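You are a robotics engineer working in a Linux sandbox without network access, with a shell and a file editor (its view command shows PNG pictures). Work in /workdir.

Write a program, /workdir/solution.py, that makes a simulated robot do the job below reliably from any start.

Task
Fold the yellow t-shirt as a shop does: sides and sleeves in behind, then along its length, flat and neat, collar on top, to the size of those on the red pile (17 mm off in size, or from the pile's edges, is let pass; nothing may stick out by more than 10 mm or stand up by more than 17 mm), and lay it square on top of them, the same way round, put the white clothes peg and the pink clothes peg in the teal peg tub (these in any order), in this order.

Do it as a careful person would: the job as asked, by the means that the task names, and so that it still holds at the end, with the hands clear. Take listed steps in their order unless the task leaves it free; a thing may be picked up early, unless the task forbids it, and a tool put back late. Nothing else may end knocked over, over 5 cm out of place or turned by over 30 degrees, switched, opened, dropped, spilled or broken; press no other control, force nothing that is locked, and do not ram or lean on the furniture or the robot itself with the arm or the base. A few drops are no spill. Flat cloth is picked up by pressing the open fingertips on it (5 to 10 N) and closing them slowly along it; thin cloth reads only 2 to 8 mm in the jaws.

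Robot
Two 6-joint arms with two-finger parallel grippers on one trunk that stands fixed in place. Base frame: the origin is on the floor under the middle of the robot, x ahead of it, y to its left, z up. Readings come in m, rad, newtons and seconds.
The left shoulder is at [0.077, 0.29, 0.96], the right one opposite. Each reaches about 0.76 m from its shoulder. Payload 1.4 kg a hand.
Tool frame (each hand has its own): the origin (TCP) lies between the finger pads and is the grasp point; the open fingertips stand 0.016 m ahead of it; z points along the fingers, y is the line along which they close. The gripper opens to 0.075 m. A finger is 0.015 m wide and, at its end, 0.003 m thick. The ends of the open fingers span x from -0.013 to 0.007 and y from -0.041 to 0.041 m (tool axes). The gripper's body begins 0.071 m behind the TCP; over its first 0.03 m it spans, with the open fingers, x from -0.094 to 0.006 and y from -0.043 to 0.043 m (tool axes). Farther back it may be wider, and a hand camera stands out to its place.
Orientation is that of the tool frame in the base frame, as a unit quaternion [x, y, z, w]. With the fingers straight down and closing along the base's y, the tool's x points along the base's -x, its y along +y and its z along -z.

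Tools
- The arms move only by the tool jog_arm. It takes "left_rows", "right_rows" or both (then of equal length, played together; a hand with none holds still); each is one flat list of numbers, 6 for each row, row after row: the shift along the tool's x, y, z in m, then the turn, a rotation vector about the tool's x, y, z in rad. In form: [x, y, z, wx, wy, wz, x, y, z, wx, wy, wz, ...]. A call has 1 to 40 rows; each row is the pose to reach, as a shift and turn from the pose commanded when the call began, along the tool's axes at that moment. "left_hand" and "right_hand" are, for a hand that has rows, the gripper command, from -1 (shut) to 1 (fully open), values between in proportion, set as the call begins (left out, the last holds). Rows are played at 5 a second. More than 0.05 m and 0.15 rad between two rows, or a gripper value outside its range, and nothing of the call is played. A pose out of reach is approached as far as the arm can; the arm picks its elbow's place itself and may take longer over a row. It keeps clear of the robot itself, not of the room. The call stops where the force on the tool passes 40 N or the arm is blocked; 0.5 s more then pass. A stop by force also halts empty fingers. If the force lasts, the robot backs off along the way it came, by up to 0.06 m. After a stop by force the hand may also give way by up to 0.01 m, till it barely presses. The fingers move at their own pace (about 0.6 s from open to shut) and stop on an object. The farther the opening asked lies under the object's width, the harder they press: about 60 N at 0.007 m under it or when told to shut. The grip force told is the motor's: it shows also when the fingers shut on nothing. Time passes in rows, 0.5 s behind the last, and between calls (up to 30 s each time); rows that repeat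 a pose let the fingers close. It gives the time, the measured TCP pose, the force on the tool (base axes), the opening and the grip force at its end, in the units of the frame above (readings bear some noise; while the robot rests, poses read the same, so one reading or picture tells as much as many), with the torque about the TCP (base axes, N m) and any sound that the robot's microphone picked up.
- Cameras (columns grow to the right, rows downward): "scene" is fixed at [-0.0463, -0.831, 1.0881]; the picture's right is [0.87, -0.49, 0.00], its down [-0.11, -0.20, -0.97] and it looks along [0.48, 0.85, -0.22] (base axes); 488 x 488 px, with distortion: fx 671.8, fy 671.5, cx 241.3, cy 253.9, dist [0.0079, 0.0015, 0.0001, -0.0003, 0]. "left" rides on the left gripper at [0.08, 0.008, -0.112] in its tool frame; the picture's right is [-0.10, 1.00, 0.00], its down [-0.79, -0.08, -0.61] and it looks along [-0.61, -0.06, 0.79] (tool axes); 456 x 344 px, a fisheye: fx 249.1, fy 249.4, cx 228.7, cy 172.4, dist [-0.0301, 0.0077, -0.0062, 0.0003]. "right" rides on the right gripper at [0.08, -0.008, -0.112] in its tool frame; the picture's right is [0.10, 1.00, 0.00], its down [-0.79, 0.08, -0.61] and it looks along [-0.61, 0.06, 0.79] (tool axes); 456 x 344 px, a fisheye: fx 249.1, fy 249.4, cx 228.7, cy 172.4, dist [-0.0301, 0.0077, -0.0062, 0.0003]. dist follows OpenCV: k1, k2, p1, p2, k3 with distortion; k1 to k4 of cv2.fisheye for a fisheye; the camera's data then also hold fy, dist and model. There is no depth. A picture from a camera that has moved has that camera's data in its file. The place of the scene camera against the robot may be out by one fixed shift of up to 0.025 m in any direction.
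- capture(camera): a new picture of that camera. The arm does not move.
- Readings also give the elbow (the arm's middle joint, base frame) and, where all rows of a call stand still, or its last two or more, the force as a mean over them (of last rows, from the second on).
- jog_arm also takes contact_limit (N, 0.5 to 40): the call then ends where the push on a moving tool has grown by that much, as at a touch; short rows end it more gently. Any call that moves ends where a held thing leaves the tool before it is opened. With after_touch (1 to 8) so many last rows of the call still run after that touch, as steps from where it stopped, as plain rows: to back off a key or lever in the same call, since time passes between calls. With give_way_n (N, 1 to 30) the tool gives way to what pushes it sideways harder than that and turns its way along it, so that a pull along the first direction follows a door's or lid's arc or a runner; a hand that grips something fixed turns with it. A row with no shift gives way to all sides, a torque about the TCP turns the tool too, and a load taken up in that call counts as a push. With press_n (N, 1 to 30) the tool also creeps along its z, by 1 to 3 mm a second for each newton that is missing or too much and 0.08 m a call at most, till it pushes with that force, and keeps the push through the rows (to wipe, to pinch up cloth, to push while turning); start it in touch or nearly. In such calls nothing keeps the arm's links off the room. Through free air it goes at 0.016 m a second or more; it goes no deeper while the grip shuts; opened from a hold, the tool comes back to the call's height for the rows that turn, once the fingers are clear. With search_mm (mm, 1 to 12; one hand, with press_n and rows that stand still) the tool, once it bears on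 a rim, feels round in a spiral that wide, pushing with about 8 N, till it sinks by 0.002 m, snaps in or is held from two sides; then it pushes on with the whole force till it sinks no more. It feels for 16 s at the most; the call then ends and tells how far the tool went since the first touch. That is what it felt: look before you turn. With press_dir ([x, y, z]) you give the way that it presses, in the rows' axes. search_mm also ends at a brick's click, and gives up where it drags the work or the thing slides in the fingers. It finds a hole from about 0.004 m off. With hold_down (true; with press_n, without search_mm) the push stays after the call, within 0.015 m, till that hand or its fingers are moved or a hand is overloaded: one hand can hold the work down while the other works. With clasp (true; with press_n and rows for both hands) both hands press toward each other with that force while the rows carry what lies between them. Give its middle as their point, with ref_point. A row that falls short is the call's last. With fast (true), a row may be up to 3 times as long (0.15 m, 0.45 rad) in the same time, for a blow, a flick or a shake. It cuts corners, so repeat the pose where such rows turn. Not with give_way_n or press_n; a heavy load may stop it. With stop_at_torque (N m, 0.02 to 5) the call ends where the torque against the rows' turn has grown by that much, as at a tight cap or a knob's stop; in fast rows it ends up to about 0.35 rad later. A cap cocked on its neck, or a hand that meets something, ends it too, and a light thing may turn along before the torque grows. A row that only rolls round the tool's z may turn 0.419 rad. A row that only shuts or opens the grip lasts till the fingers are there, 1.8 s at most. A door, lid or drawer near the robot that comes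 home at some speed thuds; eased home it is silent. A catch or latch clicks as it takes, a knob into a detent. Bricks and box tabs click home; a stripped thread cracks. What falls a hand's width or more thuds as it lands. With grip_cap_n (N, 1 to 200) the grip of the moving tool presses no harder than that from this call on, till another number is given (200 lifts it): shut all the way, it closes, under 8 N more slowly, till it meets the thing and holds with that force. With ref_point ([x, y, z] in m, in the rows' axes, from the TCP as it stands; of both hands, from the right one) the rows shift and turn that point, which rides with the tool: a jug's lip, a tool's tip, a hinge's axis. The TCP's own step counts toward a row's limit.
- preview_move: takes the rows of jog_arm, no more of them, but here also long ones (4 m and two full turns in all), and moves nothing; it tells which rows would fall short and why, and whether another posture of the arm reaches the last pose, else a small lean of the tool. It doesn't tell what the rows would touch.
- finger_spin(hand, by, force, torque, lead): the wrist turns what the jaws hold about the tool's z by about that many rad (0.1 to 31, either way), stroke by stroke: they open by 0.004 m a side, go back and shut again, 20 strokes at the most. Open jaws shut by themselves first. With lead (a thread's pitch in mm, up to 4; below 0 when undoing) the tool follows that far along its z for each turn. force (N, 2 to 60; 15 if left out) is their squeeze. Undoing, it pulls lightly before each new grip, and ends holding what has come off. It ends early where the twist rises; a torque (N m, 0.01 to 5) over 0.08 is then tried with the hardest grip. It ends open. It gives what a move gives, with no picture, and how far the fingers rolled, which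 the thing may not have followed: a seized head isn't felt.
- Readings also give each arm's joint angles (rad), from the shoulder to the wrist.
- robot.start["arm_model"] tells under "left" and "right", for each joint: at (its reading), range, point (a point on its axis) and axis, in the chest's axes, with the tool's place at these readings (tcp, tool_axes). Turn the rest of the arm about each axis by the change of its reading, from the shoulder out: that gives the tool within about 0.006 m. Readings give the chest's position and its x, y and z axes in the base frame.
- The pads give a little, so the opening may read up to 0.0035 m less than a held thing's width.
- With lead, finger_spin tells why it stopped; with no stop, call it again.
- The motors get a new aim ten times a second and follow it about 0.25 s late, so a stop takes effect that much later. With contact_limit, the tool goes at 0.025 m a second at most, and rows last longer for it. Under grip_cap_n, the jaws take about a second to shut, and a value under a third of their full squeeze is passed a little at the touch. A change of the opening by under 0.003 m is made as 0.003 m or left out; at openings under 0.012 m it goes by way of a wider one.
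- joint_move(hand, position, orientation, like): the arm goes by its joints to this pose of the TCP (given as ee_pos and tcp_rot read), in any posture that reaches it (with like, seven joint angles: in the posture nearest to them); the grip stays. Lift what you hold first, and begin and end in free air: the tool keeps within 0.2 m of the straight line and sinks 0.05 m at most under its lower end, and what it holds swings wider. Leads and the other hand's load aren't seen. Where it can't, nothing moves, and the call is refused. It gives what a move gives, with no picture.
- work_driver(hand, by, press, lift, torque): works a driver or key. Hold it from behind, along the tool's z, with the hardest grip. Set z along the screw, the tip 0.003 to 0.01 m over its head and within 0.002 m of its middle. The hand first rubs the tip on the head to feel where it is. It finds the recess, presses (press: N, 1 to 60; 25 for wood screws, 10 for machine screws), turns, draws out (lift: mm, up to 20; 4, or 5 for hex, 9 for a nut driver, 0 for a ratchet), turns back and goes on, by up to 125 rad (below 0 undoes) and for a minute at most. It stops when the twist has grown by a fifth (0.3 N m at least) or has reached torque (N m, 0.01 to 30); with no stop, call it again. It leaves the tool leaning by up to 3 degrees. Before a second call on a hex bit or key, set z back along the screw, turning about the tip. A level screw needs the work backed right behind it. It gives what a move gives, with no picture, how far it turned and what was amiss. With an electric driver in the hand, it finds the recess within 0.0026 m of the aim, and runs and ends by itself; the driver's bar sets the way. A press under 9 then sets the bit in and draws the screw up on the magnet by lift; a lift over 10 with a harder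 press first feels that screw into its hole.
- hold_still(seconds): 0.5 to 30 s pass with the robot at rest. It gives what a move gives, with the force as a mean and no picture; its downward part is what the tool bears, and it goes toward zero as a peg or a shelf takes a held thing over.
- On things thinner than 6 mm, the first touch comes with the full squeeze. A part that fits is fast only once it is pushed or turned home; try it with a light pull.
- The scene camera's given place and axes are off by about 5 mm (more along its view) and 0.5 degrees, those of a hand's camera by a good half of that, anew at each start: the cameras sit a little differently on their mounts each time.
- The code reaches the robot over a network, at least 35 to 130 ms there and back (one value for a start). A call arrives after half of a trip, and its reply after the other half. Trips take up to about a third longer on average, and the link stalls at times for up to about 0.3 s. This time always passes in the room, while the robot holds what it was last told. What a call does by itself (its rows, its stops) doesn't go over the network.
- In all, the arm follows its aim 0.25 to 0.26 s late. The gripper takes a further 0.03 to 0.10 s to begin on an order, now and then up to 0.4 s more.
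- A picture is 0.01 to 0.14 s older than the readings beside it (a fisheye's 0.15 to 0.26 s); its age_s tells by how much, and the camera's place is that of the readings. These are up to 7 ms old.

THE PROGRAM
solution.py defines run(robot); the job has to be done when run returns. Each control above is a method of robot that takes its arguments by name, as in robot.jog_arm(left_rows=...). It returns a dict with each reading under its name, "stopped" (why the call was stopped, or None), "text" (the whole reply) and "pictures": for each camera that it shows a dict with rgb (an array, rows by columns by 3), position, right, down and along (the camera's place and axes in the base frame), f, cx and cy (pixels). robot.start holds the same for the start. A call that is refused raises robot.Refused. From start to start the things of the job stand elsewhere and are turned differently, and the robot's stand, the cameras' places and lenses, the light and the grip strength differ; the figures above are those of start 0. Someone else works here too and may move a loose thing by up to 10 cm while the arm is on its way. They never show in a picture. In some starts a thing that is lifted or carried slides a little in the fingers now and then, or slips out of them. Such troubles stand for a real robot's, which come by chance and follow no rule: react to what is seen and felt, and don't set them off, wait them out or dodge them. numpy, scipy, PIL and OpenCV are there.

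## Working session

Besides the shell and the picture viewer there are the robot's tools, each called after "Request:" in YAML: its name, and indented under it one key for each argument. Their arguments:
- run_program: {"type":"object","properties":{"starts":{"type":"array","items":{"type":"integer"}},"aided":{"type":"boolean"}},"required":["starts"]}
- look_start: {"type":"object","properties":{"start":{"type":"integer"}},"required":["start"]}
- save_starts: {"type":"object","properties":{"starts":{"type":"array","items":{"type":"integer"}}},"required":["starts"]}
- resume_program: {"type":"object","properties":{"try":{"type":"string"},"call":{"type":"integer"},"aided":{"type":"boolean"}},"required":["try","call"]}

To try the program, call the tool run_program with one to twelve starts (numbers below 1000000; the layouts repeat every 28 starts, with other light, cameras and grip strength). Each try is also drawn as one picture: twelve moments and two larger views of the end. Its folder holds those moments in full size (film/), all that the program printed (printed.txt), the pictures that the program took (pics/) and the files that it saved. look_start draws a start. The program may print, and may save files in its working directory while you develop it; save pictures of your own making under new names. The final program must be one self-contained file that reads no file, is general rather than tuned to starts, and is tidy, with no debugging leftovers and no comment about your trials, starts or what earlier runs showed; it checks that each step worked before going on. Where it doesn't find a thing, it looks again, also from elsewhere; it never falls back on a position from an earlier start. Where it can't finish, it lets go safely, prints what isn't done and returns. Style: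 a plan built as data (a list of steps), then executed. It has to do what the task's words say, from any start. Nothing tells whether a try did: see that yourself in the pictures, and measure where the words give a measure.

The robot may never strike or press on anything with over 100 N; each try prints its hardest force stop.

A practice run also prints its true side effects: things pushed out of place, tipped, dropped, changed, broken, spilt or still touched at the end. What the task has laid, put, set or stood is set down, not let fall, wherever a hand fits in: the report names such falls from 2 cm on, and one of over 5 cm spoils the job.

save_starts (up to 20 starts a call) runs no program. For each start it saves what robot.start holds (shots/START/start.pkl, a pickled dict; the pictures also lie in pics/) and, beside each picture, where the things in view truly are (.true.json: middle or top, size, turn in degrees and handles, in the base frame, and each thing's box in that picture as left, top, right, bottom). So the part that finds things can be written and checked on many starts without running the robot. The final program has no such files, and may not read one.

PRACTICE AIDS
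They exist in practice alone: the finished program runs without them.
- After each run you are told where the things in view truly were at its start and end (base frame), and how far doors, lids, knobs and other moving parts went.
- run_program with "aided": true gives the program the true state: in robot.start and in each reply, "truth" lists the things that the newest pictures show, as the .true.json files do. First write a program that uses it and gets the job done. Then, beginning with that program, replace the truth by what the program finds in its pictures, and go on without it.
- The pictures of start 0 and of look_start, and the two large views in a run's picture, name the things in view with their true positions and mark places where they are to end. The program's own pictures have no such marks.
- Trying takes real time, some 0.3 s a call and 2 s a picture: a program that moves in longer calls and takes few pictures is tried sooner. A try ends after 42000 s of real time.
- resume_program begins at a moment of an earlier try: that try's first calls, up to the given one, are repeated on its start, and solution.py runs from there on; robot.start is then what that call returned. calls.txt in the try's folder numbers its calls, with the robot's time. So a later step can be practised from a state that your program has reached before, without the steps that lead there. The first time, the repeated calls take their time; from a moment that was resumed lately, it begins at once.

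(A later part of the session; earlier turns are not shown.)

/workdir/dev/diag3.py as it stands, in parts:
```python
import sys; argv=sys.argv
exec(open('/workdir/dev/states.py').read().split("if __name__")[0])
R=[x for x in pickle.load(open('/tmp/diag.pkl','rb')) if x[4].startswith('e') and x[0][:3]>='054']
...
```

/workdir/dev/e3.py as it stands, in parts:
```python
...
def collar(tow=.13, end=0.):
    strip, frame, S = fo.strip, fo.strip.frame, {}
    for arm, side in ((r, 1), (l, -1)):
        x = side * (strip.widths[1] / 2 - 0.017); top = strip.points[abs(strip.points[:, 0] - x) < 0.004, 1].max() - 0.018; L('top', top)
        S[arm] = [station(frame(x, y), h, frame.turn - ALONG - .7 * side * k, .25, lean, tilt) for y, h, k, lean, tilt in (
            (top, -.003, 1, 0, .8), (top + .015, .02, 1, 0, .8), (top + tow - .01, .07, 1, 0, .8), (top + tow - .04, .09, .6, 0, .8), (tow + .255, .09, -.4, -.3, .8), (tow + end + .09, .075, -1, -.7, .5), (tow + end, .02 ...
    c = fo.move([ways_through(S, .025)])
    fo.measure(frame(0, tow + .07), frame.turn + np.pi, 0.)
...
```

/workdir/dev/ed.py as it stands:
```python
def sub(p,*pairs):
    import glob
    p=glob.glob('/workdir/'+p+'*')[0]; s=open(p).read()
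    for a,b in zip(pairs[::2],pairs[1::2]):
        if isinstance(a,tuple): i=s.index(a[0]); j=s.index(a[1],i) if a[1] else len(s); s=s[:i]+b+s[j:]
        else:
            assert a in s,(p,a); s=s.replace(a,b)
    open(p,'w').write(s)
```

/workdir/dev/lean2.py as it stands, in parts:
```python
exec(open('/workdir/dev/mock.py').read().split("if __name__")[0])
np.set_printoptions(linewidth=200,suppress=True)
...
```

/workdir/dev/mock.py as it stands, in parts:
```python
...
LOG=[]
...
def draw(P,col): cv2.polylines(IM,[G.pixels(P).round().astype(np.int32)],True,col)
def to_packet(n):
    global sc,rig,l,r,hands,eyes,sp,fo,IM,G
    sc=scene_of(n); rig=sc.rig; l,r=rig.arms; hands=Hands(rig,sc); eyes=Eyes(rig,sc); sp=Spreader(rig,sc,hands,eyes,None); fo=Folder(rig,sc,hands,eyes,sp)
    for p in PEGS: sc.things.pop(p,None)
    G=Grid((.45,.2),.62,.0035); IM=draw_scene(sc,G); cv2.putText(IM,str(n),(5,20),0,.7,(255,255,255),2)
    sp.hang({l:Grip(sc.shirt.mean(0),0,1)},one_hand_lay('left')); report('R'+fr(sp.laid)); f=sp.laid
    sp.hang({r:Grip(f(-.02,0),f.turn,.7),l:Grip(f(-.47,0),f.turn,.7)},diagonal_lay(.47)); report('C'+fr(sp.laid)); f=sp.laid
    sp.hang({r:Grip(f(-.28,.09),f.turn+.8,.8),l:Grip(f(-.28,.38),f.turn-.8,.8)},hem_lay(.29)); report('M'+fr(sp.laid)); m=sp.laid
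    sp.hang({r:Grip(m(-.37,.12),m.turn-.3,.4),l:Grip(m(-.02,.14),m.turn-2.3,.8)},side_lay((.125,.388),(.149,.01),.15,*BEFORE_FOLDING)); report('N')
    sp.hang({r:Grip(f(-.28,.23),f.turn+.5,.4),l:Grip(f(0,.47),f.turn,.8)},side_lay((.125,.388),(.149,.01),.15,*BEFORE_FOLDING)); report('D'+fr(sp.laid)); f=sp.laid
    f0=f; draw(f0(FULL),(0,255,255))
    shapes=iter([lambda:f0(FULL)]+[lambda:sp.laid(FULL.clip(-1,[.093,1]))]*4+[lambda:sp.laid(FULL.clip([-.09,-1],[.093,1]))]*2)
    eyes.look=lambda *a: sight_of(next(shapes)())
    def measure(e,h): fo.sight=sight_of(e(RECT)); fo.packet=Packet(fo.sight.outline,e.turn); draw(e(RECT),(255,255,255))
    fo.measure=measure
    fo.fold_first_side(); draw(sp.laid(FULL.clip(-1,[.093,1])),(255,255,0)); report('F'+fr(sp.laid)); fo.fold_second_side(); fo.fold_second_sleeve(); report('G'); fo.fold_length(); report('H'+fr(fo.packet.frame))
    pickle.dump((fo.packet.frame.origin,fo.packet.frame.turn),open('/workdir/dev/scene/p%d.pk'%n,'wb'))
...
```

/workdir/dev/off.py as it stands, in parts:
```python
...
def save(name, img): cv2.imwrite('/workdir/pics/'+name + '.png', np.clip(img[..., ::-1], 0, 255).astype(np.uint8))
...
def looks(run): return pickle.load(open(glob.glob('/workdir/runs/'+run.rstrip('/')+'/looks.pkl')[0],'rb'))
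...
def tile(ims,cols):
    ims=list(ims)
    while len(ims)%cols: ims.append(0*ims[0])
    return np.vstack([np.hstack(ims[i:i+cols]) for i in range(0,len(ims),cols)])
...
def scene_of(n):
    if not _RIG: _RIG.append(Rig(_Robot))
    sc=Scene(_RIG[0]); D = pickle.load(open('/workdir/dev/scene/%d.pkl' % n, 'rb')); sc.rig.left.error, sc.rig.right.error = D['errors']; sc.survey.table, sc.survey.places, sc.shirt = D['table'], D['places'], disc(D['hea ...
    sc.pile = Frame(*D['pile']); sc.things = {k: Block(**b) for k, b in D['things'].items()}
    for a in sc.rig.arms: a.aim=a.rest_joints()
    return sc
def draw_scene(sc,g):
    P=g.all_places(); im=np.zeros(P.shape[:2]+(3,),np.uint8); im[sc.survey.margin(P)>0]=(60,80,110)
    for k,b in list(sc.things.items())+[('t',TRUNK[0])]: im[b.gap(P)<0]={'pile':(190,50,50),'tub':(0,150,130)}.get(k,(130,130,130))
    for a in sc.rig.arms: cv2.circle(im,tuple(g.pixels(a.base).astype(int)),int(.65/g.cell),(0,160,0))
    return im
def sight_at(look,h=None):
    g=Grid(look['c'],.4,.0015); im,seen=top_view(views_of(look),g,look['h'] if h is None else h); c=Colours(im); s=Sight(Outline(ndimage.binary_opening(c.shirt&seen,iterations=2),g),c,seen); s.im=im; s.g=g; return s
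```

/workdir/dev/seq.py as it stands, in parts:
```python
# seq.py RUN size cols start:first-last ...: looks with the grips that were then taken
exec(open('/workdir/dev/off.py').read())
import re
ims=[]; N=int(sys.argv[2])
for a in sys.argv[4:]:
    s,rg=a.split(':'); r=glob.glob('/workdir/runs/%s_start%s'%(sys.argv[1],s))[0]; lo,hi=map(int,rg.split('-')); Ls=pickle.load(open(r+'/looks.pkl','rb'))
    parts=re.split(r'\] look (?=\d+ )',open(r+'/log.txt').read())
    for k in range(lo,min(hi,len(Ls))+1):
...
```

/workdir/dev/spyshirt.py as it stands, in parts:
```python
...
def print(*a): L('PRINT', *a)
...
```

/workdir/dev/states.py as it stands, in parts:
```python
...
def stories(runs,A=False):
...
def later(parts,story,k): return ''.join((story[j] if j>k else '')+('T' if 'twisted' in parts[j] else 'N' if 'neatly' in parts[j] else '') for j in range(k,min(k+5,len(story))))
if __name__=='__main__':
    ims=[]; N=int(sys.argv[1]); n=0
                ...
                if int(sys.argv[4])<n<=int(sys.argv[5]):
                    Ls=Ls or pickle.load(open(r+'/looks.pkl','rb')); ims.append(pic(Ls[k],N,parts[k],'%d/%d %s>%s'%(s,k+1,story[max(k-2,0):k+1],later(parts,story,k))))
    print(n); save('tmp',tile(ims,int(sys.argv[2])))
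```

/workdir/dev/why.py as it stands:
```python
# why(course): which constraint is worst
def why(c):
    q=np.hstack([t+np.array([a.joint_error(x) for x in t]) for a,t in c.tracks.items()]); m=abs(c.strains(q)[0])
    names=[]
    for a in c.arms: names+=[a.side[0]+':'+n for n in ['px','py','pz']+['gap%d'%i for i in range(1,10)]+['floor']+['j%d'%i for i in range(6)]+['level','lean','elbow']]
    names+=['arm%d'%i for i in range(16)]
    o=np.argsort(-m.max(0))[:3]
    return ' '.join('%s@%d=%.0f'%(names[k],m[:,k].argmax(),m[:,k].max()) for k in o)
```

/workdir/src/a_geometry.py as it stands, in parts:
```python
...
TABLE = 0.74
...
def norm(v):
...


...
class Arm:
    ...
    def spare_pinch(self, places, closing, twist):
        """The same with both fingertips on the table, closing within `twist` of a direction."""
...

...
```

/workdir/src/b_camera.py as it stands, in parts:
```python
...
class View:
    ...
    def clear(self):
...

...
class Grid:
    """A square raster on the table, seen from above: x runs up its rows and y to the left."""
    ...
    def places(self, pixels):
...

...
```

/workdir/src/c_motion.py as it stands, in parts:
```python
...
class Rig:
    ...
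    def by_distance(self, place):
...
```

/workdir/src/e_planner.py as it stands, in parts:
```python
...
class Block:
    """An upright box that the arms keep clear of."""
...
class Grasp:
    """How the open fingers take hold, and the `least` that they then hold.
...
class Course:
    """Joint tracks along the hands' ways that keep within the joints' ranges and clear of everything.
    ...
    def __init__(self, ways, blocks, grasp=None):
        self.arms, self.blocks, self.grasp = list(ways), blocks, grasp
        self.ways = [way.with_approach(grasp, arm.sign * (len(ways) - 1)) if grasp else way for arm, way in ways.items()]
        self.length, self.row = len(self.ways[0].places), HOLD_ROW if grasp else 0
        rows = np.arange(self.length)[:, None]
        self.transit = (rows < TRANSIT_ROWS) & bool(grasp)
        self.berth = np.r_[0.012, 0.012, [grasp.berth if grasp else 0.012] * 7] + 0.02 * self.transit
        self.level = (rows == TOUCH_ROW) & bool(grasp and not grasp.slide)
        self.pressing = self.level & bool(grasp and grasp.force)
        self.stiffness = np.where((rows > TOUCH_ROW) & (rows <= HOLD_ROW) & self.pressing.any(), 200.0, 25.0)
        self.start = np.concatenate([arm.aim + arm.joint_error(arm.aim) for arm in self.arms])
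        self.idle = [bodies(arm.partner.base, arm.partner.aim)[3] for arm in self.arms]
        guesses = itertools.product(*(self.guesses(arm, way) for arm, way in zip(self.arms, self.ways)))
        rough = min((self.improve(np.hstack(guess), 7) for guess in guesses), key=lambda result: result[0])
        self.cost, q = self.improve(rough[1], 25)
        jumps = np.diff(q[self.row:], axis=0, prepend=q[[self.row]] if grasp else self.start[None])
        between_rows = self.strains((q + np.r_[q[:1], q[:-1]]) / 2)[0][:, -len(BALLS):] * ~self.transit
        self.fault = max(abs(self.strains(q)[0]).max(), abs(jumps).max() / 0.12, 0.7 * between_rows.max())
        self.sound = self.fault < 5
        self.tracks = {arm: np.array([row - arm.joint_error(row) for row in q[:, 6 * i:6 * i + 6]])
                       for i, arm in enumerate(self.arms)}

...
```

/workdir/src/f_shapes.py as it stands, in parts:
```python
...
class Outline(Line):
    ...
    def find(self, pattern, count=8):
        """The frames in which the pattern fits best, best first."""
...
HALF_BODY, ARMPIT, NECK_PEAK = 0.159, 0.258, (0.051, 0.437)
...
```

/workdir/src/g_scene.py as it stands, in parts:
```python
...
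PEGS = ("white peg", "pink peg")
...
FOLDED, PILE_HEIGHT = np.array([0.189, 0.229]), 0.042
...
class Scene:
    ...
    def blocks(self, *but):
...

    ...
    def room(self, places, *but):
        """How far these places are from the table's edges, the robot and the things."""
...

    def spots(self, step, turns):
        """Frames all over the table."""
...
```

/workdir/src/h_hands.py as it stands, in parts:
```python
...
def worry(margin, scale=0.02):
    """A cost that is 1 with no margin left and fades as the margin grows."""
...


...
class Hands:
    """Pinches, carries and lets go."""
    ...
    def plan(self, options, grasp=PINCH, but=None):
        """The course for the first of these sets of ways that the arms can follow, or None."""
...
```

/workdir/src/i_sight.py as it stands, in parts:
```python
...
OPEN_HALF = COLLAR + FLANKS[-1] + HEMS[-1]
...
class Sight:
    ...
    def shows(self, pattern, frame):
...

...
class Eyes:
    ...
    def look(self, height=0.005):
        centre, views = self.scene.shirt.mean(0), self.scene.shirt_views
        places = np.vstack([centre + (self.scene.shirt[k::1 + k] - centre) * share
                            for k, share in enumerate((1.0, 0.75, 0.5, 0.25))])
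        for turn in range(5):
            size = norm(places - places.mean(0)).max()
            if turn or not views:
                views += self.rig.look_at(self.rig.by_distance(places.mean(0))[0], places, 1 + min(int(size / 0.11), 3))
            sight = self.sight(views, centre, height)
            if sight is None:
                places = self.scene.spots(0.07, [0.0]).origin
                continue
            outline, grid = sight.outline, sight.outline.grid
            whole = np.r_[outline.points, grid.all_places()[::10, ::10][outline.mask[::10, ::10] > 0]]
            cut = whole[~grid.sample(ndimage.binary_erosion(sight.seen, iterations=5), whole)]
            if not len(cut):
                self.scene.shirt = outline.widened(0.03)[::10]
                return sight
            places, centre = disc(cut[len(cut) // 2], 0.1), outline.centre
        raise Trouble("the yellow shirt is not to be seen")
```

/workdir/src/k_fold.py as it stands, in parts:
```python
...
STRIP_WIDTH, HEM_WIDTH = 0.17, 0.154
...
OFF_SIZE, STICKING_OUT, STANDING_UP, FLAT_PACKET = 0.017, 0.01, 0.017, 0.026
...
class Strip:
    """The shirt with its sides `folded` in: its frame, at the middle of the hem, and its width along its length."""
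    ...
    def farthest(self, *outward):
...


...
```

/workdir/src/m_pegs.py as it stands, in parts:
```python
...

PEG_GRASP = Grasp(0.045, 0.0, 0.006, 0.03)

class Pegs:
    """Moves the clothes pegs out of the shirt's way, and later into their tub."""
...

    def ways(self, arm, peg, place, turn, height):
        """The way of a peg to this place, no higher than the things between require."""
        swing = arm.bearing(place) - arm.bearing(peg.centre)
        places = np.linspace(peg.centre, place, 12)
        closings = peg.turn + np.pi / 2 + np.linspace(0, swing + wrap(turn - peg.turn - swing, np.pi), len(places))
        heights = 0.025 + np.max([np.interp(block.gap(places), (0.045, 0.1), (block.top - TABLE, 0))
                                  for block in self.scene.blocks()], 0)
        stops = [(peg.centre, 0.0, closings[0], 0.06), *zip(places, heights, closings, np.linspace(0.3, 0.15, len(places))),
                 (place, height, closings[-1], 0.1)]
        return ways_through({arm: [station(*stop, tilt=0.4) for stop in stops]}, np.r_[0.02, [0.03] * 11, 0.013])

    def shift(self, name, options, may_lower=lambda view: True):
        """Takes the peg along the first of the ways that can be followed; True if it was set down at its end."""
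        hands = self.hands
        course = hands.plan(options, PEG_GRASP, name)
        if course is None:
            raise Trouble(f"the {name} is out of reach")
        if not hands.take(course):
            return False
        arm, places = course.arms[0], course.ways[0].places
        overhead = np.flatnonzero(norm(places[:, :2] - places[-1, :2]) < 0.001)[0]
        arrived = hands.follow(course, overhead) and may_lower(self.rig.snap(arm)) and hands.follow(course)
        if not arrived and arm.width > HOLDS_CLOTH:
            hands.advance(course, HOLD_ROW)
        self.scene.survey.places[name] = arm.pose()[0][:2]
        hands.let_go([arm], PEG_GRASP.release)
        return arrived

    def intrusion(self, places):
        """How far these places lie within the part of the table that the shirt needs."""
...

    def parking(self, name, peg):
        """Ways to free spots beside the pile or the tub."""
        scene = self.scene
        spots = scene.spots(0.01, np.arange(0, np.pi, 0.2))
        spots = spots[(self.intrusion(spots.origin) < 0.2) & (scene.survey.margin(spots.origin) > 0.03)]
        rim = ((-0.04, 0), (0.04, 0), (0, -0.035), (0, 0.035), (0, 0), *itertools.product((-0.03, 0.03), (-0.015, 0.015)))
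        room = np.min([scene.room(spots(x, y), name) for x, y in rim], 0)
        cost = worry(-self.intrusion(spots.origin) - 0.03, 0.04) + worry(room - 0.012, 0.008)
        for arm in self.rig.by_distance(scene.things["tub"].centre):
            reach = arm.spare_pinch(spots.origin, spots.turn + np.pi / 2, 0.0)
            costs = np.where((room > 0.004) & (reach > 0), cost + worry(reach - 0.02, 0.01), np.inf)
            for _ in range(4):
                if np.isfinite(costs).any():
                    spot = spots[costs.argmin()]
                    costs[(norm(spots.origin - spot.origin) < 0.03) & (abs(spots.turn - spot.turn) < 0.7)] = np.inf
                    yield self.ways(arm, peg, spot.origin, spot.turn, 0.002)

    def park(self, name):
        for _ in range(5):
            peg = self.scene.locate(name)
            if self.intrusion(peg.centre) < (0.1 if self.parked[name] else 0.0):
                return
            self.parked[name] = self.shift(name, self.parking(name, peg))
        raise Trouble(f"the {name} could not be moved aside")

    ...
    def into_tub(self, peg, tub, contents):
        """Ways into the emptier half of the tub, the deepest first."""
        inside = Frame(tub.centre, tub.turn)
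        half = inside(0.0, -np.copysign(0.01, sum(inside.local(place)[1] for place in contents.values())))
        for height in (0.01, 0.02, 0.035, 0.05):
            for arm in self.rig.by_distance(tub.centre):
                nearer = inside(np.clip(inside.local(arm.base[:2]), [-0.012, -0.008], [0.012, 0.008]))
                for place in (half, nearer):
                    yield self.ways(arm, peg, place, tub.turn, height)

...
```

```bash
cd /workdir; python3 - <<'E'
exec(open('dev/ed.py').read())
sub('src/e',"np.r_[0.012, 0.012, [grasp.berth if grasp else 0.012] * 7]","np.minimum(grasp.berth if grasp else 0.012, [0.012] * 2 + [1.0] * 7)")
sub('src/m',"PEG_GRASP = Grasp(0.045, 0.0, 0.006, 0.03)","PEG_GRASP, CRAMPED_PEG_GRASP = (Grasp(0.045, 0.0, 0.006, 0.03, berth=berth) for berth in (0.012, -0.004))",
"    def ways(self, arm, peg, place, turn, height):","    def ways(self, arm, peg, place, turn, height, twist=0.06):",
"closings[0], 0.06)","closings[0], twist)",
'''        hands = self.hands
        course = hands.plan(options, PEG_GRASP, name)
''','''        hands, (options, again) = self.hands, itertools.tee(options)
        course = hands.plan(options, PEG_GRASP, name) or hands.plan(again, CRAMPED_PEG_GRASP, name)
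''',
('    def parking(self','        scene = self.scene\n        spots'),'''    def can_fetch(self, arm, name, spot):
        """Whether the peg could be taken from this spot with ease once the shirt lies on the pile."""
        pile, tub = self.scene.things["pile"], self.scene.things["tub"]
        grown = Block(pile.centre, pile.turn, pile.half + 0.005, pile.top + FLAT_PACKET + STANDING_UP)
        ways = self.ways(arm, Block(spot.origin, spot.turn, (0.0, 0.0), TABLE), tub.centre, tub.turn, 0.07)
        return Course(ways, self.scene.blocks(name) + [grown], PEG_GRASP).sound

    def parking(self, name, peg):
        """Ways to free spots beside the pile or the tub; first to those from which the peg is easily fetched."""
''',
('''        for arm in self.rig.by_distance(scene.things["tub"].centre):''','    def park(self'),
'''        for choosy, arm in itertools.product((True, False), self.rig.by_distance(scene.things["tub"].centre)):
            reach = arm.spare_pinch(spots.origin, spots.turn + np.pi / 2, 0.0)
            costs = np.where((room > 0.004) & (reach > 0), cost + worry(reach - 0.02, 0.01), np.inf)
            for _ in range(4):
                if np.isfinite(costs).any():
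                    spot = spots[costs.argmin()]
                    costs[(norm(spots.origin - spot.origin) < 0.03) & (abs(spots.turn - spot.turn) < 0.7)] = np.inf
                    if not choosy or self.can_fetch(arm, name, spot):
                        yield self.ways(arm, peg, spot.origin, spot.turn, 0.002)

''',
"        for height in (0.01, 0.02, 0.035, 0.05):","        for height, twist in itertools.product((0.01, 0.02, 0.035, 0.05), (0.06, 0.35)):",
"yield self.ways(arm, peg, place, tub.turn, height)","yield self.ways(arm, peg, place, tub.turn, height, twist)")
E
cat > dev/parks.py <<'E'
import sys; argv=sys.argv; sys.argv=argv[:1]
exec(open('/workdir/dev/mock.py').read().split('def to_packet')[0])
ns={}
for f in sorted(glob.glob('/workdir/dev/scene/*.pkl'),key=lambda f:int(os.path.basename(f)[:-4])):
    n=int(os.path.basename(f)[:-4]); ns[n%28]=n
ims=[]
for l in sorted(ns):
    if argv[2:] and str(l) not in argv[2:]: continue
    sc=scene_of(ns[l]); rig=sc.rig; hands=Hands(rig,sc); pg=Pegs(rig,sc,hands); out=[]; sc.things['pile'].top=TABLE+PILE_HEIGHT
    g=Grid((0.45,0.05),0.55,0.005)
    if argv[1]=='new':
      old={p:sc.things.pop(p) for p in PEGS}
      for name in PEGS:
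        peg=sc.things[name]=old[name]; LOG.clear()
        c=hands.plan(pg.parking(name,peg),PEG_GRASP,name)
        if c is None: out.append('none'); continue
        w=c.ways[0]; p=w.places[-1,:2]
        sc.things[name]=Block(p,w.closing[-1]-np.pi/2,peg.half,peg.top); out.append('%.2f %s room %.0f n%d'%(pg.intrusion(p),c.arms[0].side[0],1000*sc.room(p,name),len(LOG)))
    sc.things['pile'].top+=FLAT_PACKET+STANDING_UP
    im=draw_scene(sc,g); cv2.putText(im,str(l),(3,14),0,.5,(255,255,255)); ims.append(im)
    for name in PEGS:
        LOG.clear(); a,b=itertools.tee(pg.into_tub(sc.things[name],sc.things['tub'],{}))
        c=hands.plan(a,PEG_GRASP,name) or hands.plan(b,CRAMPED_PEG_GRASP,name); out.append('%d %s'%(len(LOG),LOG[-1])); del sc.things[name]
    print(l,ns[l],out,flush=True)
save('tmp',tile(ims,7))
E
timeout 200 python3 dev/parks.py old 19;  timeout 370 python3 dev/parks.py new
```

```text
19 327 ['1 r1', '29 r4']
0 336 ['-0.16 r room 69 n2', '-0.17 r room 64 n2', '1 r2', '1 r1']
1 337 ['-0.14 r room 66 n2', '-0.15 r room 50 n2', '1 r1', '1 r1']
2 338 ['0.01 r room 37 n2', '0.02 r room 24 n2', '1 r3', '1 r1']
3 199 ['-0.15 r room 57 n2', '-0.15 r room 56 n3', '1 r1', '1 r1']
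4 312 ['-0.12 r room 44 n2', '-0.05 r room 47 n2', '1 r2', '1 r3']
5 341 ['-0.07 l room 49 n2', '-0.16 l room 41 n2', '1 l2', '1 l3']
6 342 ['-0.12 r room 56 n2', '-0.13 r room 46 n3', '1 r1', '1 r1']
7 315 ['-0.18 r room 84 n2', '-0.19 r room 75 n2', '1 r1', '1 r1']
8 176 ['-0.11 r room 33 n2', '-0.03 r room 28 n2', '1 r2', '1 r4']
9 177 ['-0.20 r room 81 n2', '-0.16 r room 62 n2', '1 r1', '1 r3']
10 178 ['-0.11 r room 50 n2', '-0.11 r room 44 n4', '1 r4', '1 r3']
11 319 ['-0.14 r room 69 n2', '-0.08 r room 56 n2', '1 r1', '1 r2']
12 320 ['-0.18 r room 78 n2', '-0.18 r room 69 n2', '1 r1', '1 r1']
13 349 ['-0.03 r room 35 n2', '-0.01 r room 42 n2', '1 r2', '1 r1']
14 322 ['-0.13 r room 51 n2', '-0.10 r room 52 n2', '1 r2', '1 r1']
15 351 ['-0.14 l room 74 n2', '-0.07 l room 58 n2', '1 l1', '1 l2']
16 324 ['-0.02 r room 45 n2', '0.02 r room 43 n2', '1 r2', '1 r2']
17 213 ['-0.09 r room 60 n2', '-0.07 r room 46 n2', '1 r2', '1 r2']
18 270 ['-0.14 l room 46 n3', '-0.05 l room 50 n2', '1 l3', '1 l1']
19 327 ['-0.12 r room 49 n2', 'none', '1 r1', '29 r4']
20 328 ['-0.20 r room 83 n2', '-0.20 r room 82 n2', '1 r1', '1 r1']
21 217 ['-0.19 r room 78 n2', '-0.19 r room 67 n2', '1 r1', '1 r1']
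22 330 ['-0.11 r room 36 n2', '0.02 r room 26 n2', '1 r2', '1 r1']
23 219 ['-0.20 r room 87 n2', '-0.21 r room 76 n2', '1 r1', '1 r1']
24 332 ['-0.19 r room 85 n2', '-0.21 r room 63 n2', '1 r1', '1 r1']
25 193 ['-0.15 r room 63 n2', '-0.16 r room 50 n2', '1 r1', '1 r2']
26 166 ['-0.10 r room 38 n2', '-0.10 r room 34 n2', '1 r1', '1 r1']
27 167 ['-0.13 r room 54 n5', '-0.13 r room 60 n13', '1 r1', '64 l!(l:py@12=137 l:px@12=107 l:pz@11=57)']
```

```bash
cd /workdir; python3 - <<'E'
exec(open('dev/ed.py').read())
sub('src/m',"            for _ in range(4):\n                if np.isfinite","            for _ in range(16):\n                if np.isfinite")
E
timeout 370 python3 dev/parks.py new 27 10 19 26 6;  python3 dev/parks.py old 27 10 26 6; python3 dev/seq.py 068 200 9 336:4-10 336:15-19 342:3-13 341:3-12 341:19-22
```

```text
6 342 ['-0.12 r room 56 n2', '-0.13 r room 46 n3', '1 r1', '1 r1']
10 178 ['-0.11 r room 50 n2', '-0.11 r room 44 n4', '1 r4', '1 r3']
19 327 ['-0.12 r room 49 n2', 'none', '1 r1', '29 r4']
26 166 ['-0.10 r room 38 n2', '-0.10 r room 34 n2', '1 r1', '1 r1']
27 167 ['-0.13 r room 54 n5', '-0.06 r room 46 n7', '1 r1', '1 r3']
6 342 ['1 r1', '1 r3']
10 178 ['1 r3', '5 r3']
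26 166 ['1 r1', '1 r1']
27 167 ['64 l!(l:py@12=134 l:px@12=104 l:pz@11=56)', '1 r5']
```

View /workdir/pics/tmp.png

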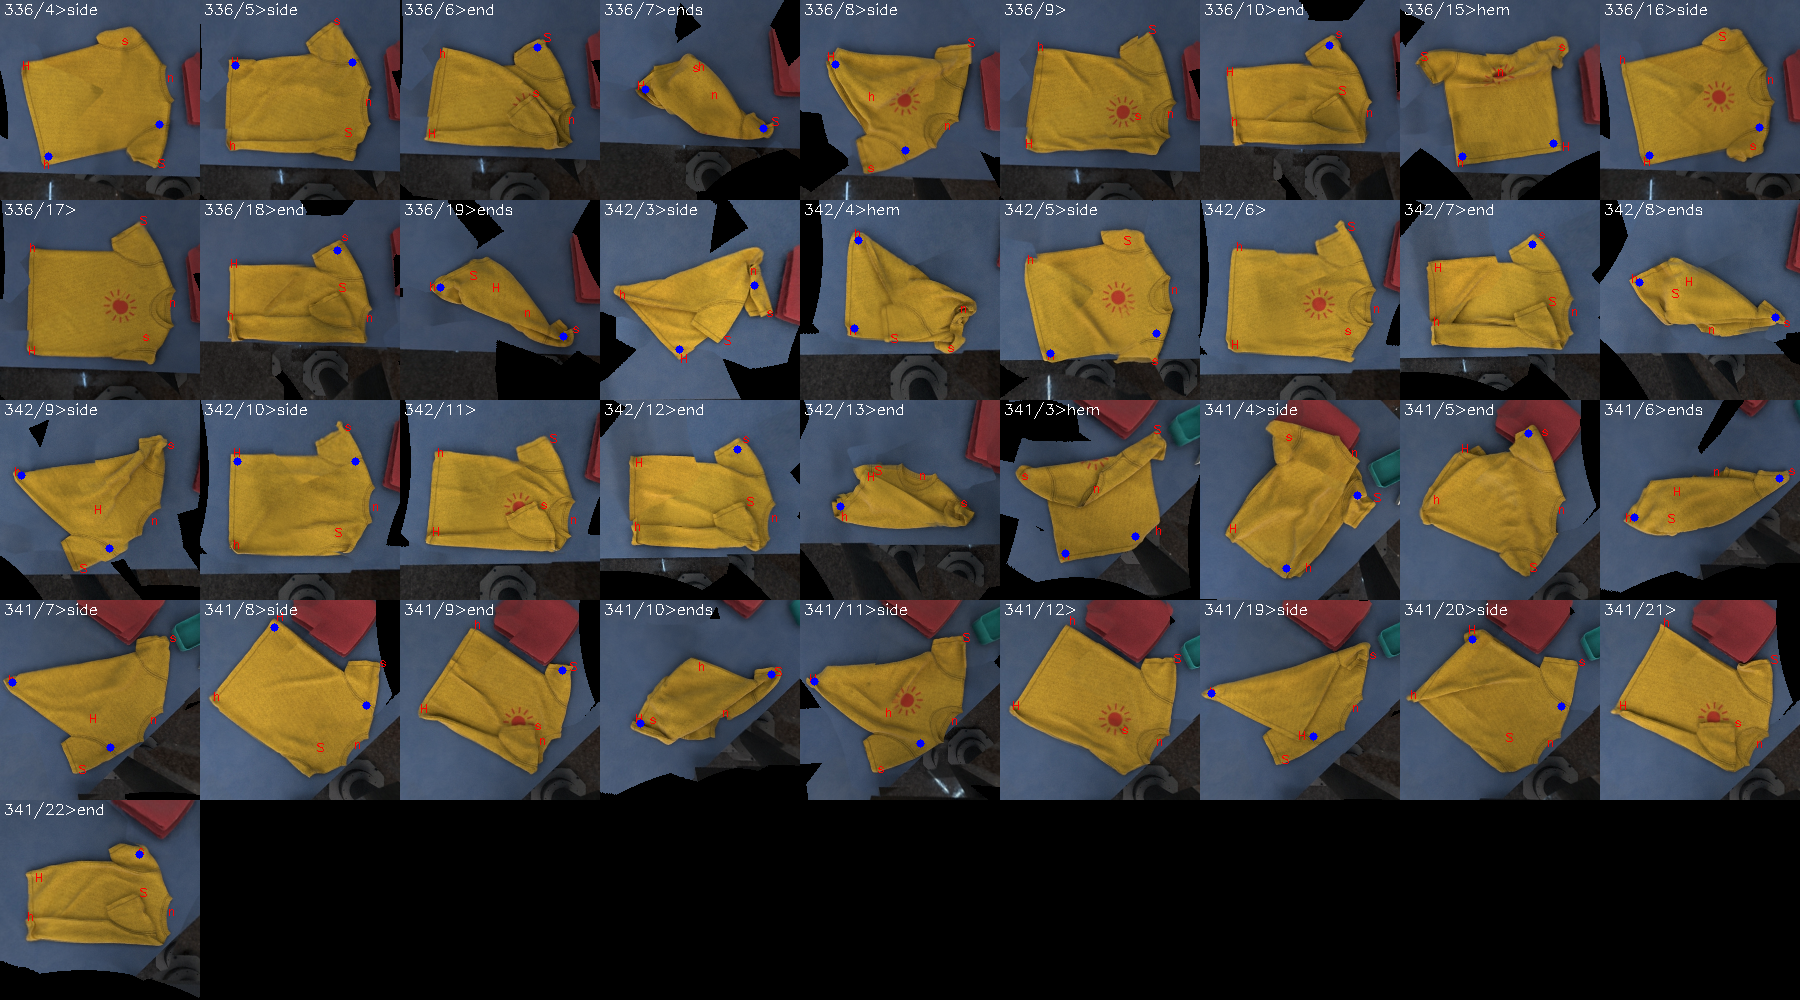

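```bash
cd /workdir; cat src/k_*.py
```

```text
# ---------------------------------------------------------------- folding

STRIP_WIDTH, HEM_WIDTH = 0.17, 0.154
LANDING, DRIFT = {1: 0.31, -1: 0.297}, 0.01
SLEEVE_ROOT, SLEEVE_SLANT = np.array([-0.085, 0.413]), -0.7
OFF_SIZE, STICKING_OUT, STANDING_UP, FLAT_PACKET = 0.017, 0.01, 0.017, 0.026
PATIENCE = 6000.0
STRIP_AREA = list(itertools.product(np.linspace(-0.14, 0.13, 6), np.linspace(-0.03, 0.47, 10)))


class Strip:
    """The shirt with its sides `folded` in: its frame, at the middle of the hem, and its width along its length."""

    def __init__(self, outline, frame, folded):
        for _ in range(2):
            x, y = frame.local(outline.points).T
            facing = (outline.normals @ frame.axes.T)[:, 0] * (abs(y - 0.2) < 0.18)
            slant, middle = np.mean([np.polyfit(y[side * facing > 0.7], x[side * facing > 0.7] - side * STRIP_WIDTH / 2, 1)
                                     for side in folded], 0)
            frame = Frame(frame(middle, np.median(y[(abs(x - middle) < 0.07) & (y < 0.2)])), frame.turn - slant)
        self.frame, self.points = frame, frame.local(outline.points)
        x, y = self.points.T
        self.length = y.max()
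        self.sides = np.array([[pick(x[abs(y - share * self.length) < 0.015]) for pick in (min, max)]
                               for share in np.linspace(0.08, 0.85, 6)])
        self.widths = np.diff(self.sides)[:, 0]
        self.collar = frame.local(outline.find(COLLAR)[0](HALF_COLLAR[-1]))

    def farthest(self, *outward):
        return self.points[(self.points @ outward).argmax()]


class Folder:
    """Folds the spread shirt."""

    def __init__(self, rig, scene, hands, eyes, spreader):
        self.rig, self.scene, self.hands, self.eyes, self.spreader = rig, scene, hands, eyes, spreader
        self.frame = self.packet = None

    def take(self, options, grasp):
        """Takes hold of the cloth for the first of the ways that can be followed."""
        course = self.hands.plan(options, grasp)
        if course is None:
            raise Trouble("the shirt is out of reach")
        if not self.hands.take(course):
            raise Miss("the fingers did not get hold of the shirt")
        return course

    def move(self, options, grasp=PINCH):
        course = self.take(options, grasp)
        held = self.hands.follow(course)
        self.hands.set_down(course)
        if not held:
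            raise Trouble("the shirt slipped out of the fingers")
        return course

    def strip(self, *folded):
        strip = Strip(self.eyes.look(0.008).outline, self.frame, folded)
        self.frame = self.spreader.strip = strip.frame
        return strip

    def fold_first_side(self):
        """Hangs the shirt by the line of the fold and lays it face down, the side on top."""
        sight = self.eyes.look()
        open_side = sight.open_side()
        grips = open_side and dict(zip(self.rig.arms, sight.line_grips(open_side, (HALF_BODY - HEM_FLAP, FOLD_LINE))))
        if not grips or not any(self.spreader.hang(grips, folding_lay(taut(*grips.values())), grasp)
                                for grasp in (WIDE_PINCH, PINCH)):
            self.spreader.shunned.append(self.spreader.laid)
            raise Trouble("the line of the first fold is out of reach")
        if not self.first_side_neat():
            self.spreader.done.append("twist")
            raise Trouble("the first side is not folded neatly")

    def first_side_neat(self):
        sight = self.eyes.look()
        self.frame = sight.outline.find(OPEN_HALF)[0]
        if sight.shows(OPEN_HALF, self.frame) < 0.65 or sight.face_up(self.frame):
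            return False
        strip = self.strip(1)
        askew = max(abs(strip.collar[0]), abs(strip.sides[:3] - (-HALF_BODY, STRIP_WIDTH / 2)).max())
        return askew < 0.02 and strip.farthest(-1.0, 0.1)[0] < -0.213

    def turn_in(self, held, goal, closing, rise):
        """Turns the held point over the second fold, on a low arc."""
        frame = self.frame
        arc = ((0, -0.003, 0.8), (0.03, 0.015, 0.8), (0.3, rise, 0.6), (0.7, rise, 0.3), (1, 0.005 + 0.3 * rise, 0.15))
        stations = [station(frame(held + (goal - held) * share), height, frame.turn + closing * (1 - 2 * share), 0.3,
                            -share, tilt) for share, height, tilt in arc]
        self.move(ways_through({arm: stations}, 0.02) for arm in self.rig.arms)

    def fold_second_side(self):
        held = self.strip(1).farthest(-1.0, -1.0) + (0.024, 0.012)
        self.turn_in(held, (STRIP_WIDTH - 2 * HEM_WIDTH - held[0], held[1] + 0.006), 0.0, 0.035)

    def fold_second_sleeve(self):
        """The hem has drawn the sleeve inward; laid at its own slant, it draws that pleat out again."""
        tip = self.strip(1).farthest(-1.0, 0.1)
        goal = SLEEVE_ROOT + norm(tip - SLEEVE_ROOT) * heading(SLEEVE_SLANT)
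        self.turn_in(tip + (PINCH_DEPTH, 0.0), goal - (PINCH_DEPTH, 0.0), 0.6, 0.07)
        self.scene.shirt = self.frame(STRIP_AREA)
        if abs(self.strip(-1, 1).widths - STRIP_WIDTH).max() > 0.028:
            raise Trouble("the second side is not folded neatly")

    @staticmethod
    def collar_ways(strip, near, tow, slant):
        frame, stations = strip.frame, {}
        for arm, side, first in ((near.partner, -1, 1), (near, 1, slant)):
            x, top = strip.farthest(0.85 * side, 0.5) + 0.03 * heading(-ALONG - 0.7 * side)
            end = tow + LANDING[side] - top
            arc = ((top, -0.003, first, 0, 0.8), (top + 0.015, 0.02, first, 0, 0.8), (top + tow - 0.01, 0.07, 1, 0, 0.8),
                   (top + tow - 0.04, 0.09, 0.6, 0, 0.8), (tow + 0.235, 0.09, -0.4, -0.3, 0.8),
                   (end + 0.07, 0.07, -1, -0.7, 0.5), (end, 0.024, -1, -1.0, 0.25))
            stations[arm] = [station(frame(x + DRIFT * max(-askew, 0), y), height, frame.turn - ALONG - 0.7 * side * askew,
                                     0.25, lean, tilt) for y, height, askew, lean, tilt in arc]
        return ways_through(stations, np.array([20, 22, 20, 25, 25, 18]) / 1000)

    def fold_length(self):
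        """Draws the strip straight by its shoulders and turns them over onto the hem."""
        strip, frame = self.strip(-1, 1), self.frame
        options = (self.collar_ways(strip, near, tow, slant) for near in self.rig.arms[::-1] for slant in (1, 2)
                   for tow in np.arange(0.11, 0.38, 0.02) if near.spare_reach(frame(0.08, tow - 0.04), 0.03) > 0.03)
        course = self.move(options, WIDE_PINCH)
        self.spreader.strip = None
        shoulders = np.mean([way.places[-1, :2] for way in course.ways], 0)
        self.measure(Frame(shoulders + 0.06 * frame.up, frame.turn + np.pi), 0.0)

    def leeway(self):
        """The share of the tolerances that may be used: a margin is kept while there is time to fold the shirt anew."""
        return np.interp(self.rig.time / PATIENCE, (0.3, 0.7, 1.0), (0.88, 1.0, 1.25))

    def measure(self, expected, height):
        self.scene.shirt = disc(expected.origin, 0.19)
        sight = self.eyes.look(height + 0.015)
        packet = self.packet = Packet(sight.outline, expected.turn)
        if abs(packet.size - FOLDED).max() > 0.025 or packet.bulge > (self.leeway() + 0.5) * STICKING_OUT:
            raise Trouble("the folded shirt is not of the pile's size")
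        if (norm(sight.print - packet.frame(0.0, -0.035)) < 0.045).sum() * sight.outline.grid.cell**2 < 6e-4:
            raise Trouble("the front of the folded shirt does not lie on top")
        return packet
```

```bash
cd /workdir; python3 - <<'E'
exec(open('dev/ed.py').read())
sub('src/m',"    def can_fetch(self, arm, name, spot):","    def can_fetch(self, arm, name, place, turn):",
"from this spot with ease once","from this place once",
"Block(spot.origin, spot.turn, (0.0, 0.0), TABLE)","Block(place, turn, (0.0, 0.0), TABLE)",
"self.can_fetch(arm, name, spot)","self.can_fetch(arm, name, spot.origin, spot.turn)",
'''            if self.intrusion(peg.centre) < (0.1 if self.parked[name] else 0.0):
                return
''','''            aside = self.intrusion(peg.centre) < (0.1 if self.parked[name] else 0.0)
            if aside and (turn > 1 or any(self.can_fetch(arm, name, peg.centre, peg.turn) for arm in self.rig.arms)):
                return
''',"        for _ in range(5):\n            peg =","        for turn in range(5):\n            peg =")
E
cat > dev/neat.py <<'E'
import sys; argv=sys.argv
exec(open('/workdir/dev/states.py').read().split("if __name__")[0])
for r,s,parts,story in stories(argv[1:],None):
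    Ls=None
    for k in range(len(parts)):
        if story[k]=='F':
            Ls=Ls or pickle.load(open(r+'/looks.pkl','rb')); A=sight_at(Ls[k]); f=A.outline.find(OPEN_HALF)[0]
            try: st=Strip(sight_at(Ls[k],.008).outline,f,(1,))
            except Exception: continue
            res=re.findall(r'RESULT (\[.*?\] \[.*?\]).* b (\d+) h (\d+)',''.join(parts[k:k+6])); tr=re.findall(r'PRINT .*: (.*)',''.join(parts[k:k+6]))
            print(s,k+1,story[max(k-2,0):k],'%.2f'%A.shows(OPEN_HALF,f),'col %.0f'%(1000*st.collar[0]),(1000*(st.sides[:3]-(-HALF_BODY,STRIP_WIDTH/2))).T.ravel().round().astype(int).tolist(),'tip %.0f'%(1000*st.farthest(-1.,.1)[0]),*(res[0] if res and 'neatly' not in (tr or [''])[0] else [t[-25:] for t in tr[:1]]))
E
python3 dev/neat.py 068 056
```

```text
304 8 ss 0.82 col 10 [9, 5, 4, 3, 1, 1] tip -238
304 19 Es 0.77 col 16 [3, 6, 5, -1, 1, 3] tip -238
309 11 ss 0.70 col 36 [16, 14, 13, 1, 1, 2] tip -220 side is not folded neatly
309 21 ss 0.86 col -1 [0, -1, -1, 0, 0, 2] tip -243
310 12 ss 0.58 col -20 [32, 5, -6, 3, 1, 1] tip -250 side is not folded neatly
310 21 xs 0.68 col 8 [-34, -24, -12, 2, 1, 1] tip -242 side is not folded neatly
312 7 ss 0.74 col 3 [0, 0, 0, 2, 0, 0] tip -233
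312 26 Es 0.84 col 14 [2, 2, -1, -1, 1, 4] tip -237
313 11 ss 0.66 col 12 [-52, -44, -32, 4, 1, -1] tip -214 side is not folded neatly
313 19 Es 0.58 col -7 [24, 0, -7, 0, 2, 1] tip -241 side is not folded neatly
313 25 rx 0.54 col -18 [18, -2, -13, 1, 1, 0] tip -230 side is not folded neatly
314 5 Es 0.79 col -3 [-7, -15, -20, 4, 0, 1] tip -249 lipped out of the fingers
314 11 ss 0.75 col -18 [4, -8, -14, 2, 0, 3] tip -246 not get hold of the shirt
314 25 ss 0.80 col -6 [-2, -10, -16, 2, 0, 2] tip -243 is not of the pile's size
315 7 ss 0.85 col -3 [-5, -4, -5, -3, -1, 5] tip -245
315 23 ss 0.85 col -3 [8, 6, 4, 2, -1, 3] tip -237
319 8 ss 0.71 col -1 [12, -1, 0, 8, 0, 0] tip -251
319 20 ss 0.81 col 8 [-1, -2, -3, 3, 0, 0] tip -247
320 20 rs 0.78 col -2 [13, 8, 6, 6, 0, 1] tip -238
324 11 ss 0.89 col -3 [-5, -5, -5, 3, 1, -2] tip -251
324 23 ss 0.88 col -3 [2, -2, -4, 1, 0, 1] tip -247
327 7 ss 0.84 col -3 [-3, -5, -6, 0, 1, 2] tip -245
327 18 Es 0.85 col 12 [-1, -3, -1, 3, 0, 0] tip -239
328 8 Es 0.82 col -13 [4, 0, -3, -1, 2, 2] tip -253
328 19 Es 0.81 col 4 [5, 5, 3, -2, -1, 4] tip -239
330 7 ss 0.84 col 9 [5, 5, 3, 0, 1, 1] tip -243
330 19 ss 0.82 col -0 [8, 2, -3, 2, 1, 1] tip -250 is not of the pile's size
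336 10 Es 0.80 col 18 [21, 15, 12, 9, 3, 8] tip -229 side is not folded neatly
336 18 hs 0.79 col 25 [20, 18, 16, 4, 0, 3] tip -220 side is not folded neatly
337 7 ss 0.80 col -3 [16, 10, 0, 4, 0, -1] tip -251
337 22 Es 0.85 col 6 [5, 8, -1, 4, -1, 0] tip -243
338 8 ss 0.85 col 0 [-4, -8, -8, -1, 0, 1] tip -248 not get hold of the shirt
338 20 Es 0.79 col -13 [5, -9, -15, 1, 0, 1] tip -256
341 13 Es 0.86 col -7 [6, 4, 0, 3, 0, 1] tip -228 is not of the pile's size
341 22 ss 0.70 col -3 [23, 8, 0, 1, 2, 3] tip -208 side is not folded neatly
342 7 hs 0.86 col -14 [-16, -23, -28, -3, 2, 3] tip -252 side is not folded neatly
342 12 ss 0.84 col 0 [-27, -29, -28, -2, 1, 2] tip -241 side is not folded neatly
349 5 Es 0.86 col 6 [3, 0, -2, 5, 1, 0] tip -246
349 16 Es 0.89 col 7 [1, 0, 1, 1, -1, 3] tip -236
```

```bash
cd /workdir; for s in 336 342 349; do head -9 runs/068_start$s/log.txt | cut -c1-260; done; awk '/look 9 /,/look 11 /' runs/068_start336/log.txt | cut -c1-220 | head -30;  awk '/look 11 /,/look 13 /' runs/068_start342/log.txt | cut -c1-220 | head -18
```

```text
[1|0|c0] STEP find the things
[109|105|c92]   packet [0.181, 0.223] [0.59, -0.129] 4.8002
[109|105|c92]   bulge 3
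[114|110|c95]   at white peg [0.463, 0.07] 1.25
[118|115|c98]   at pink peg [0.394, -0.096] -0.08
[120|117|c100]   at tub [0.38, -0.245] -1.41
[120|117|c100] STEP move the pegs out of the way
[124|121|c103]   at white peg [0.465, 0.07] 1.24
[126|123|c104]   course r 34 48 0.6 
[1|0|c0] STEP find the things
[105|99|c92]   packet [0.178, 0.224] [0.682, -0.273] 4.4968
[105|99|c92]   bulge 4
[108|102|c94]   at white peg [0.423, -0.13] -1.14
[111|103|c96]   at pink peg [0.409, -0.229] 0.06
[113|105|c98]   at tub [0.429, -0.353] 1.44
[113|105|c98] STEP move the pegs out of the way
[115|107|c100]   at white peg [0.423, -0.131] -1.14
[116|108|c101]   course r 30 18 0.6 
[1|0|c0] STEP find the things
[105|99|c92]   packet [0.18, 0.229] [0.717, -0.026] 5.6966
[105|99|c92]   bulge 1
[107|100|c94]   at white peg [0.462, -0.022] -0.29
[109|102|c96]   at pink peg [0.535, -0.133] 0.14
[113|105|c98]   at tub [0.653, -0.255] -0.75
[113|105|c98] STEP move the pegs out of the way
[115|108|c100]   at white peg [0.462, -0.022] -0.29
[117|110|c101]   course r 29 36 0.5 
[1670|442|c274] look 9 side 0.125 [0.527, 0.207] h32
[1670|442|c274] STEP fold in the first side
[1673|442|c274]   lay [0.45, 0.45] 3.12
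[1676|447|c275]   course lr 45 158 2.4 
[1726|454|c280]   pinch True [3.4, 2.2] [[-1.0, 3.0, -3.0], [-4.0, -7.0, -1.0]]
[1810|461|c281]   follow True [3.4, 2.0] [[-2.0, -1.0, 0.0], [3.0, 4.0, 2.0]]
[1810|461|c281]   open from [3.4, 2.0]
[1837|477|c292] look 10 first_side 0.102 [0.473, 0.242] h28
[1837|477|c292]   strip [[-139, -145, -149, -195, -230, -181], [93, 87, 93, 93, 92, 92]] 0.4196 collar [0.016, 0.401] hem [-0.13, -0.009] tip [-0.23, 0.304] [0.432, 0.449] 3.1537
[1837|477|c292] PRINT fold in the first side: the first side is not folded neatly
[1837|477|c292] STEP spread the shirt
[1838|477|c292]   pose [0.411, 0.458] 3.19  [0.41, 0.01, 0.91, 0.47]
[1838|477|c292]  try end [0.637, 0.153]
[1841|477|c292]   lay [0.375, -0.038] 4.24
[1844|483|c293]   course l 56 83 1.4 
[1885|490|c298]   pinch True [3.1] [[6.0, 0.0, -0.0]]
[2014|500|c300]   follow True [2.5] [[3.0, -1.0, 1.0]]
[2014|500|c300]   open from [2.5]
[2046|511|c308] look 11 end 0.041 [0.463, 0.153] h63
[1993|464|c296] look 11 side 0.118 [0.543, 0.095] h28
[1993|464|c296] STEP fold in the first side
[1996|464|c296]   lay [0.475, 0.425] 3.12
[1999|470|c297]   course lr 45 130 1.5 
[2040|476|c302]   pinch True [5.6, 2.6] [[-1.0, 7.0, -3.0], [-1.0, -6.0, 1.0]]
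[2124|483|c303]   follow True [2.2, 2.2] [[0.0, -2.0, 3.0], [2.0, 3.0, 2.0]]
[2124|483|c303]   open from [2.2, 2.2]
[2147|495|c312] look 12 first_side 0.114 [0.514, 0.212] h29
[2147|495|c312]   strip [[-186, -188, -187, -168, -240, -216], [83, 85, 88, 89, 82, 91]] 0.4309 collar [0.001, 0.412] hem [-0.18, 0.001] tip [-0.241, 0.318] [0.464, 0.423] 3.1186
[2147|495|c312] PRINT fold in the first side: the first side is not folded neatly
[2147|495|c312] STEP spread the shirt
[2147|495|c312]   pose [0.499, 0.426] 3.03  [0.84, 0.03, 0.85, 0.51]
[2147|495|c312]  try end [0.665, 0.098]
[2151|495|c312]   lay [0.438, -0.162] 4.4
[2154|501|c313]   course l 55 89 1.6 
[2187|508|c318]   pinch True [2.6] [[2.0, -4.0, -1.0]]
[2288|517|c320]   follow True [2.2] [[2.0, -0.0, 3.0]]
[2288|517|c320]   open from [2.2]
```

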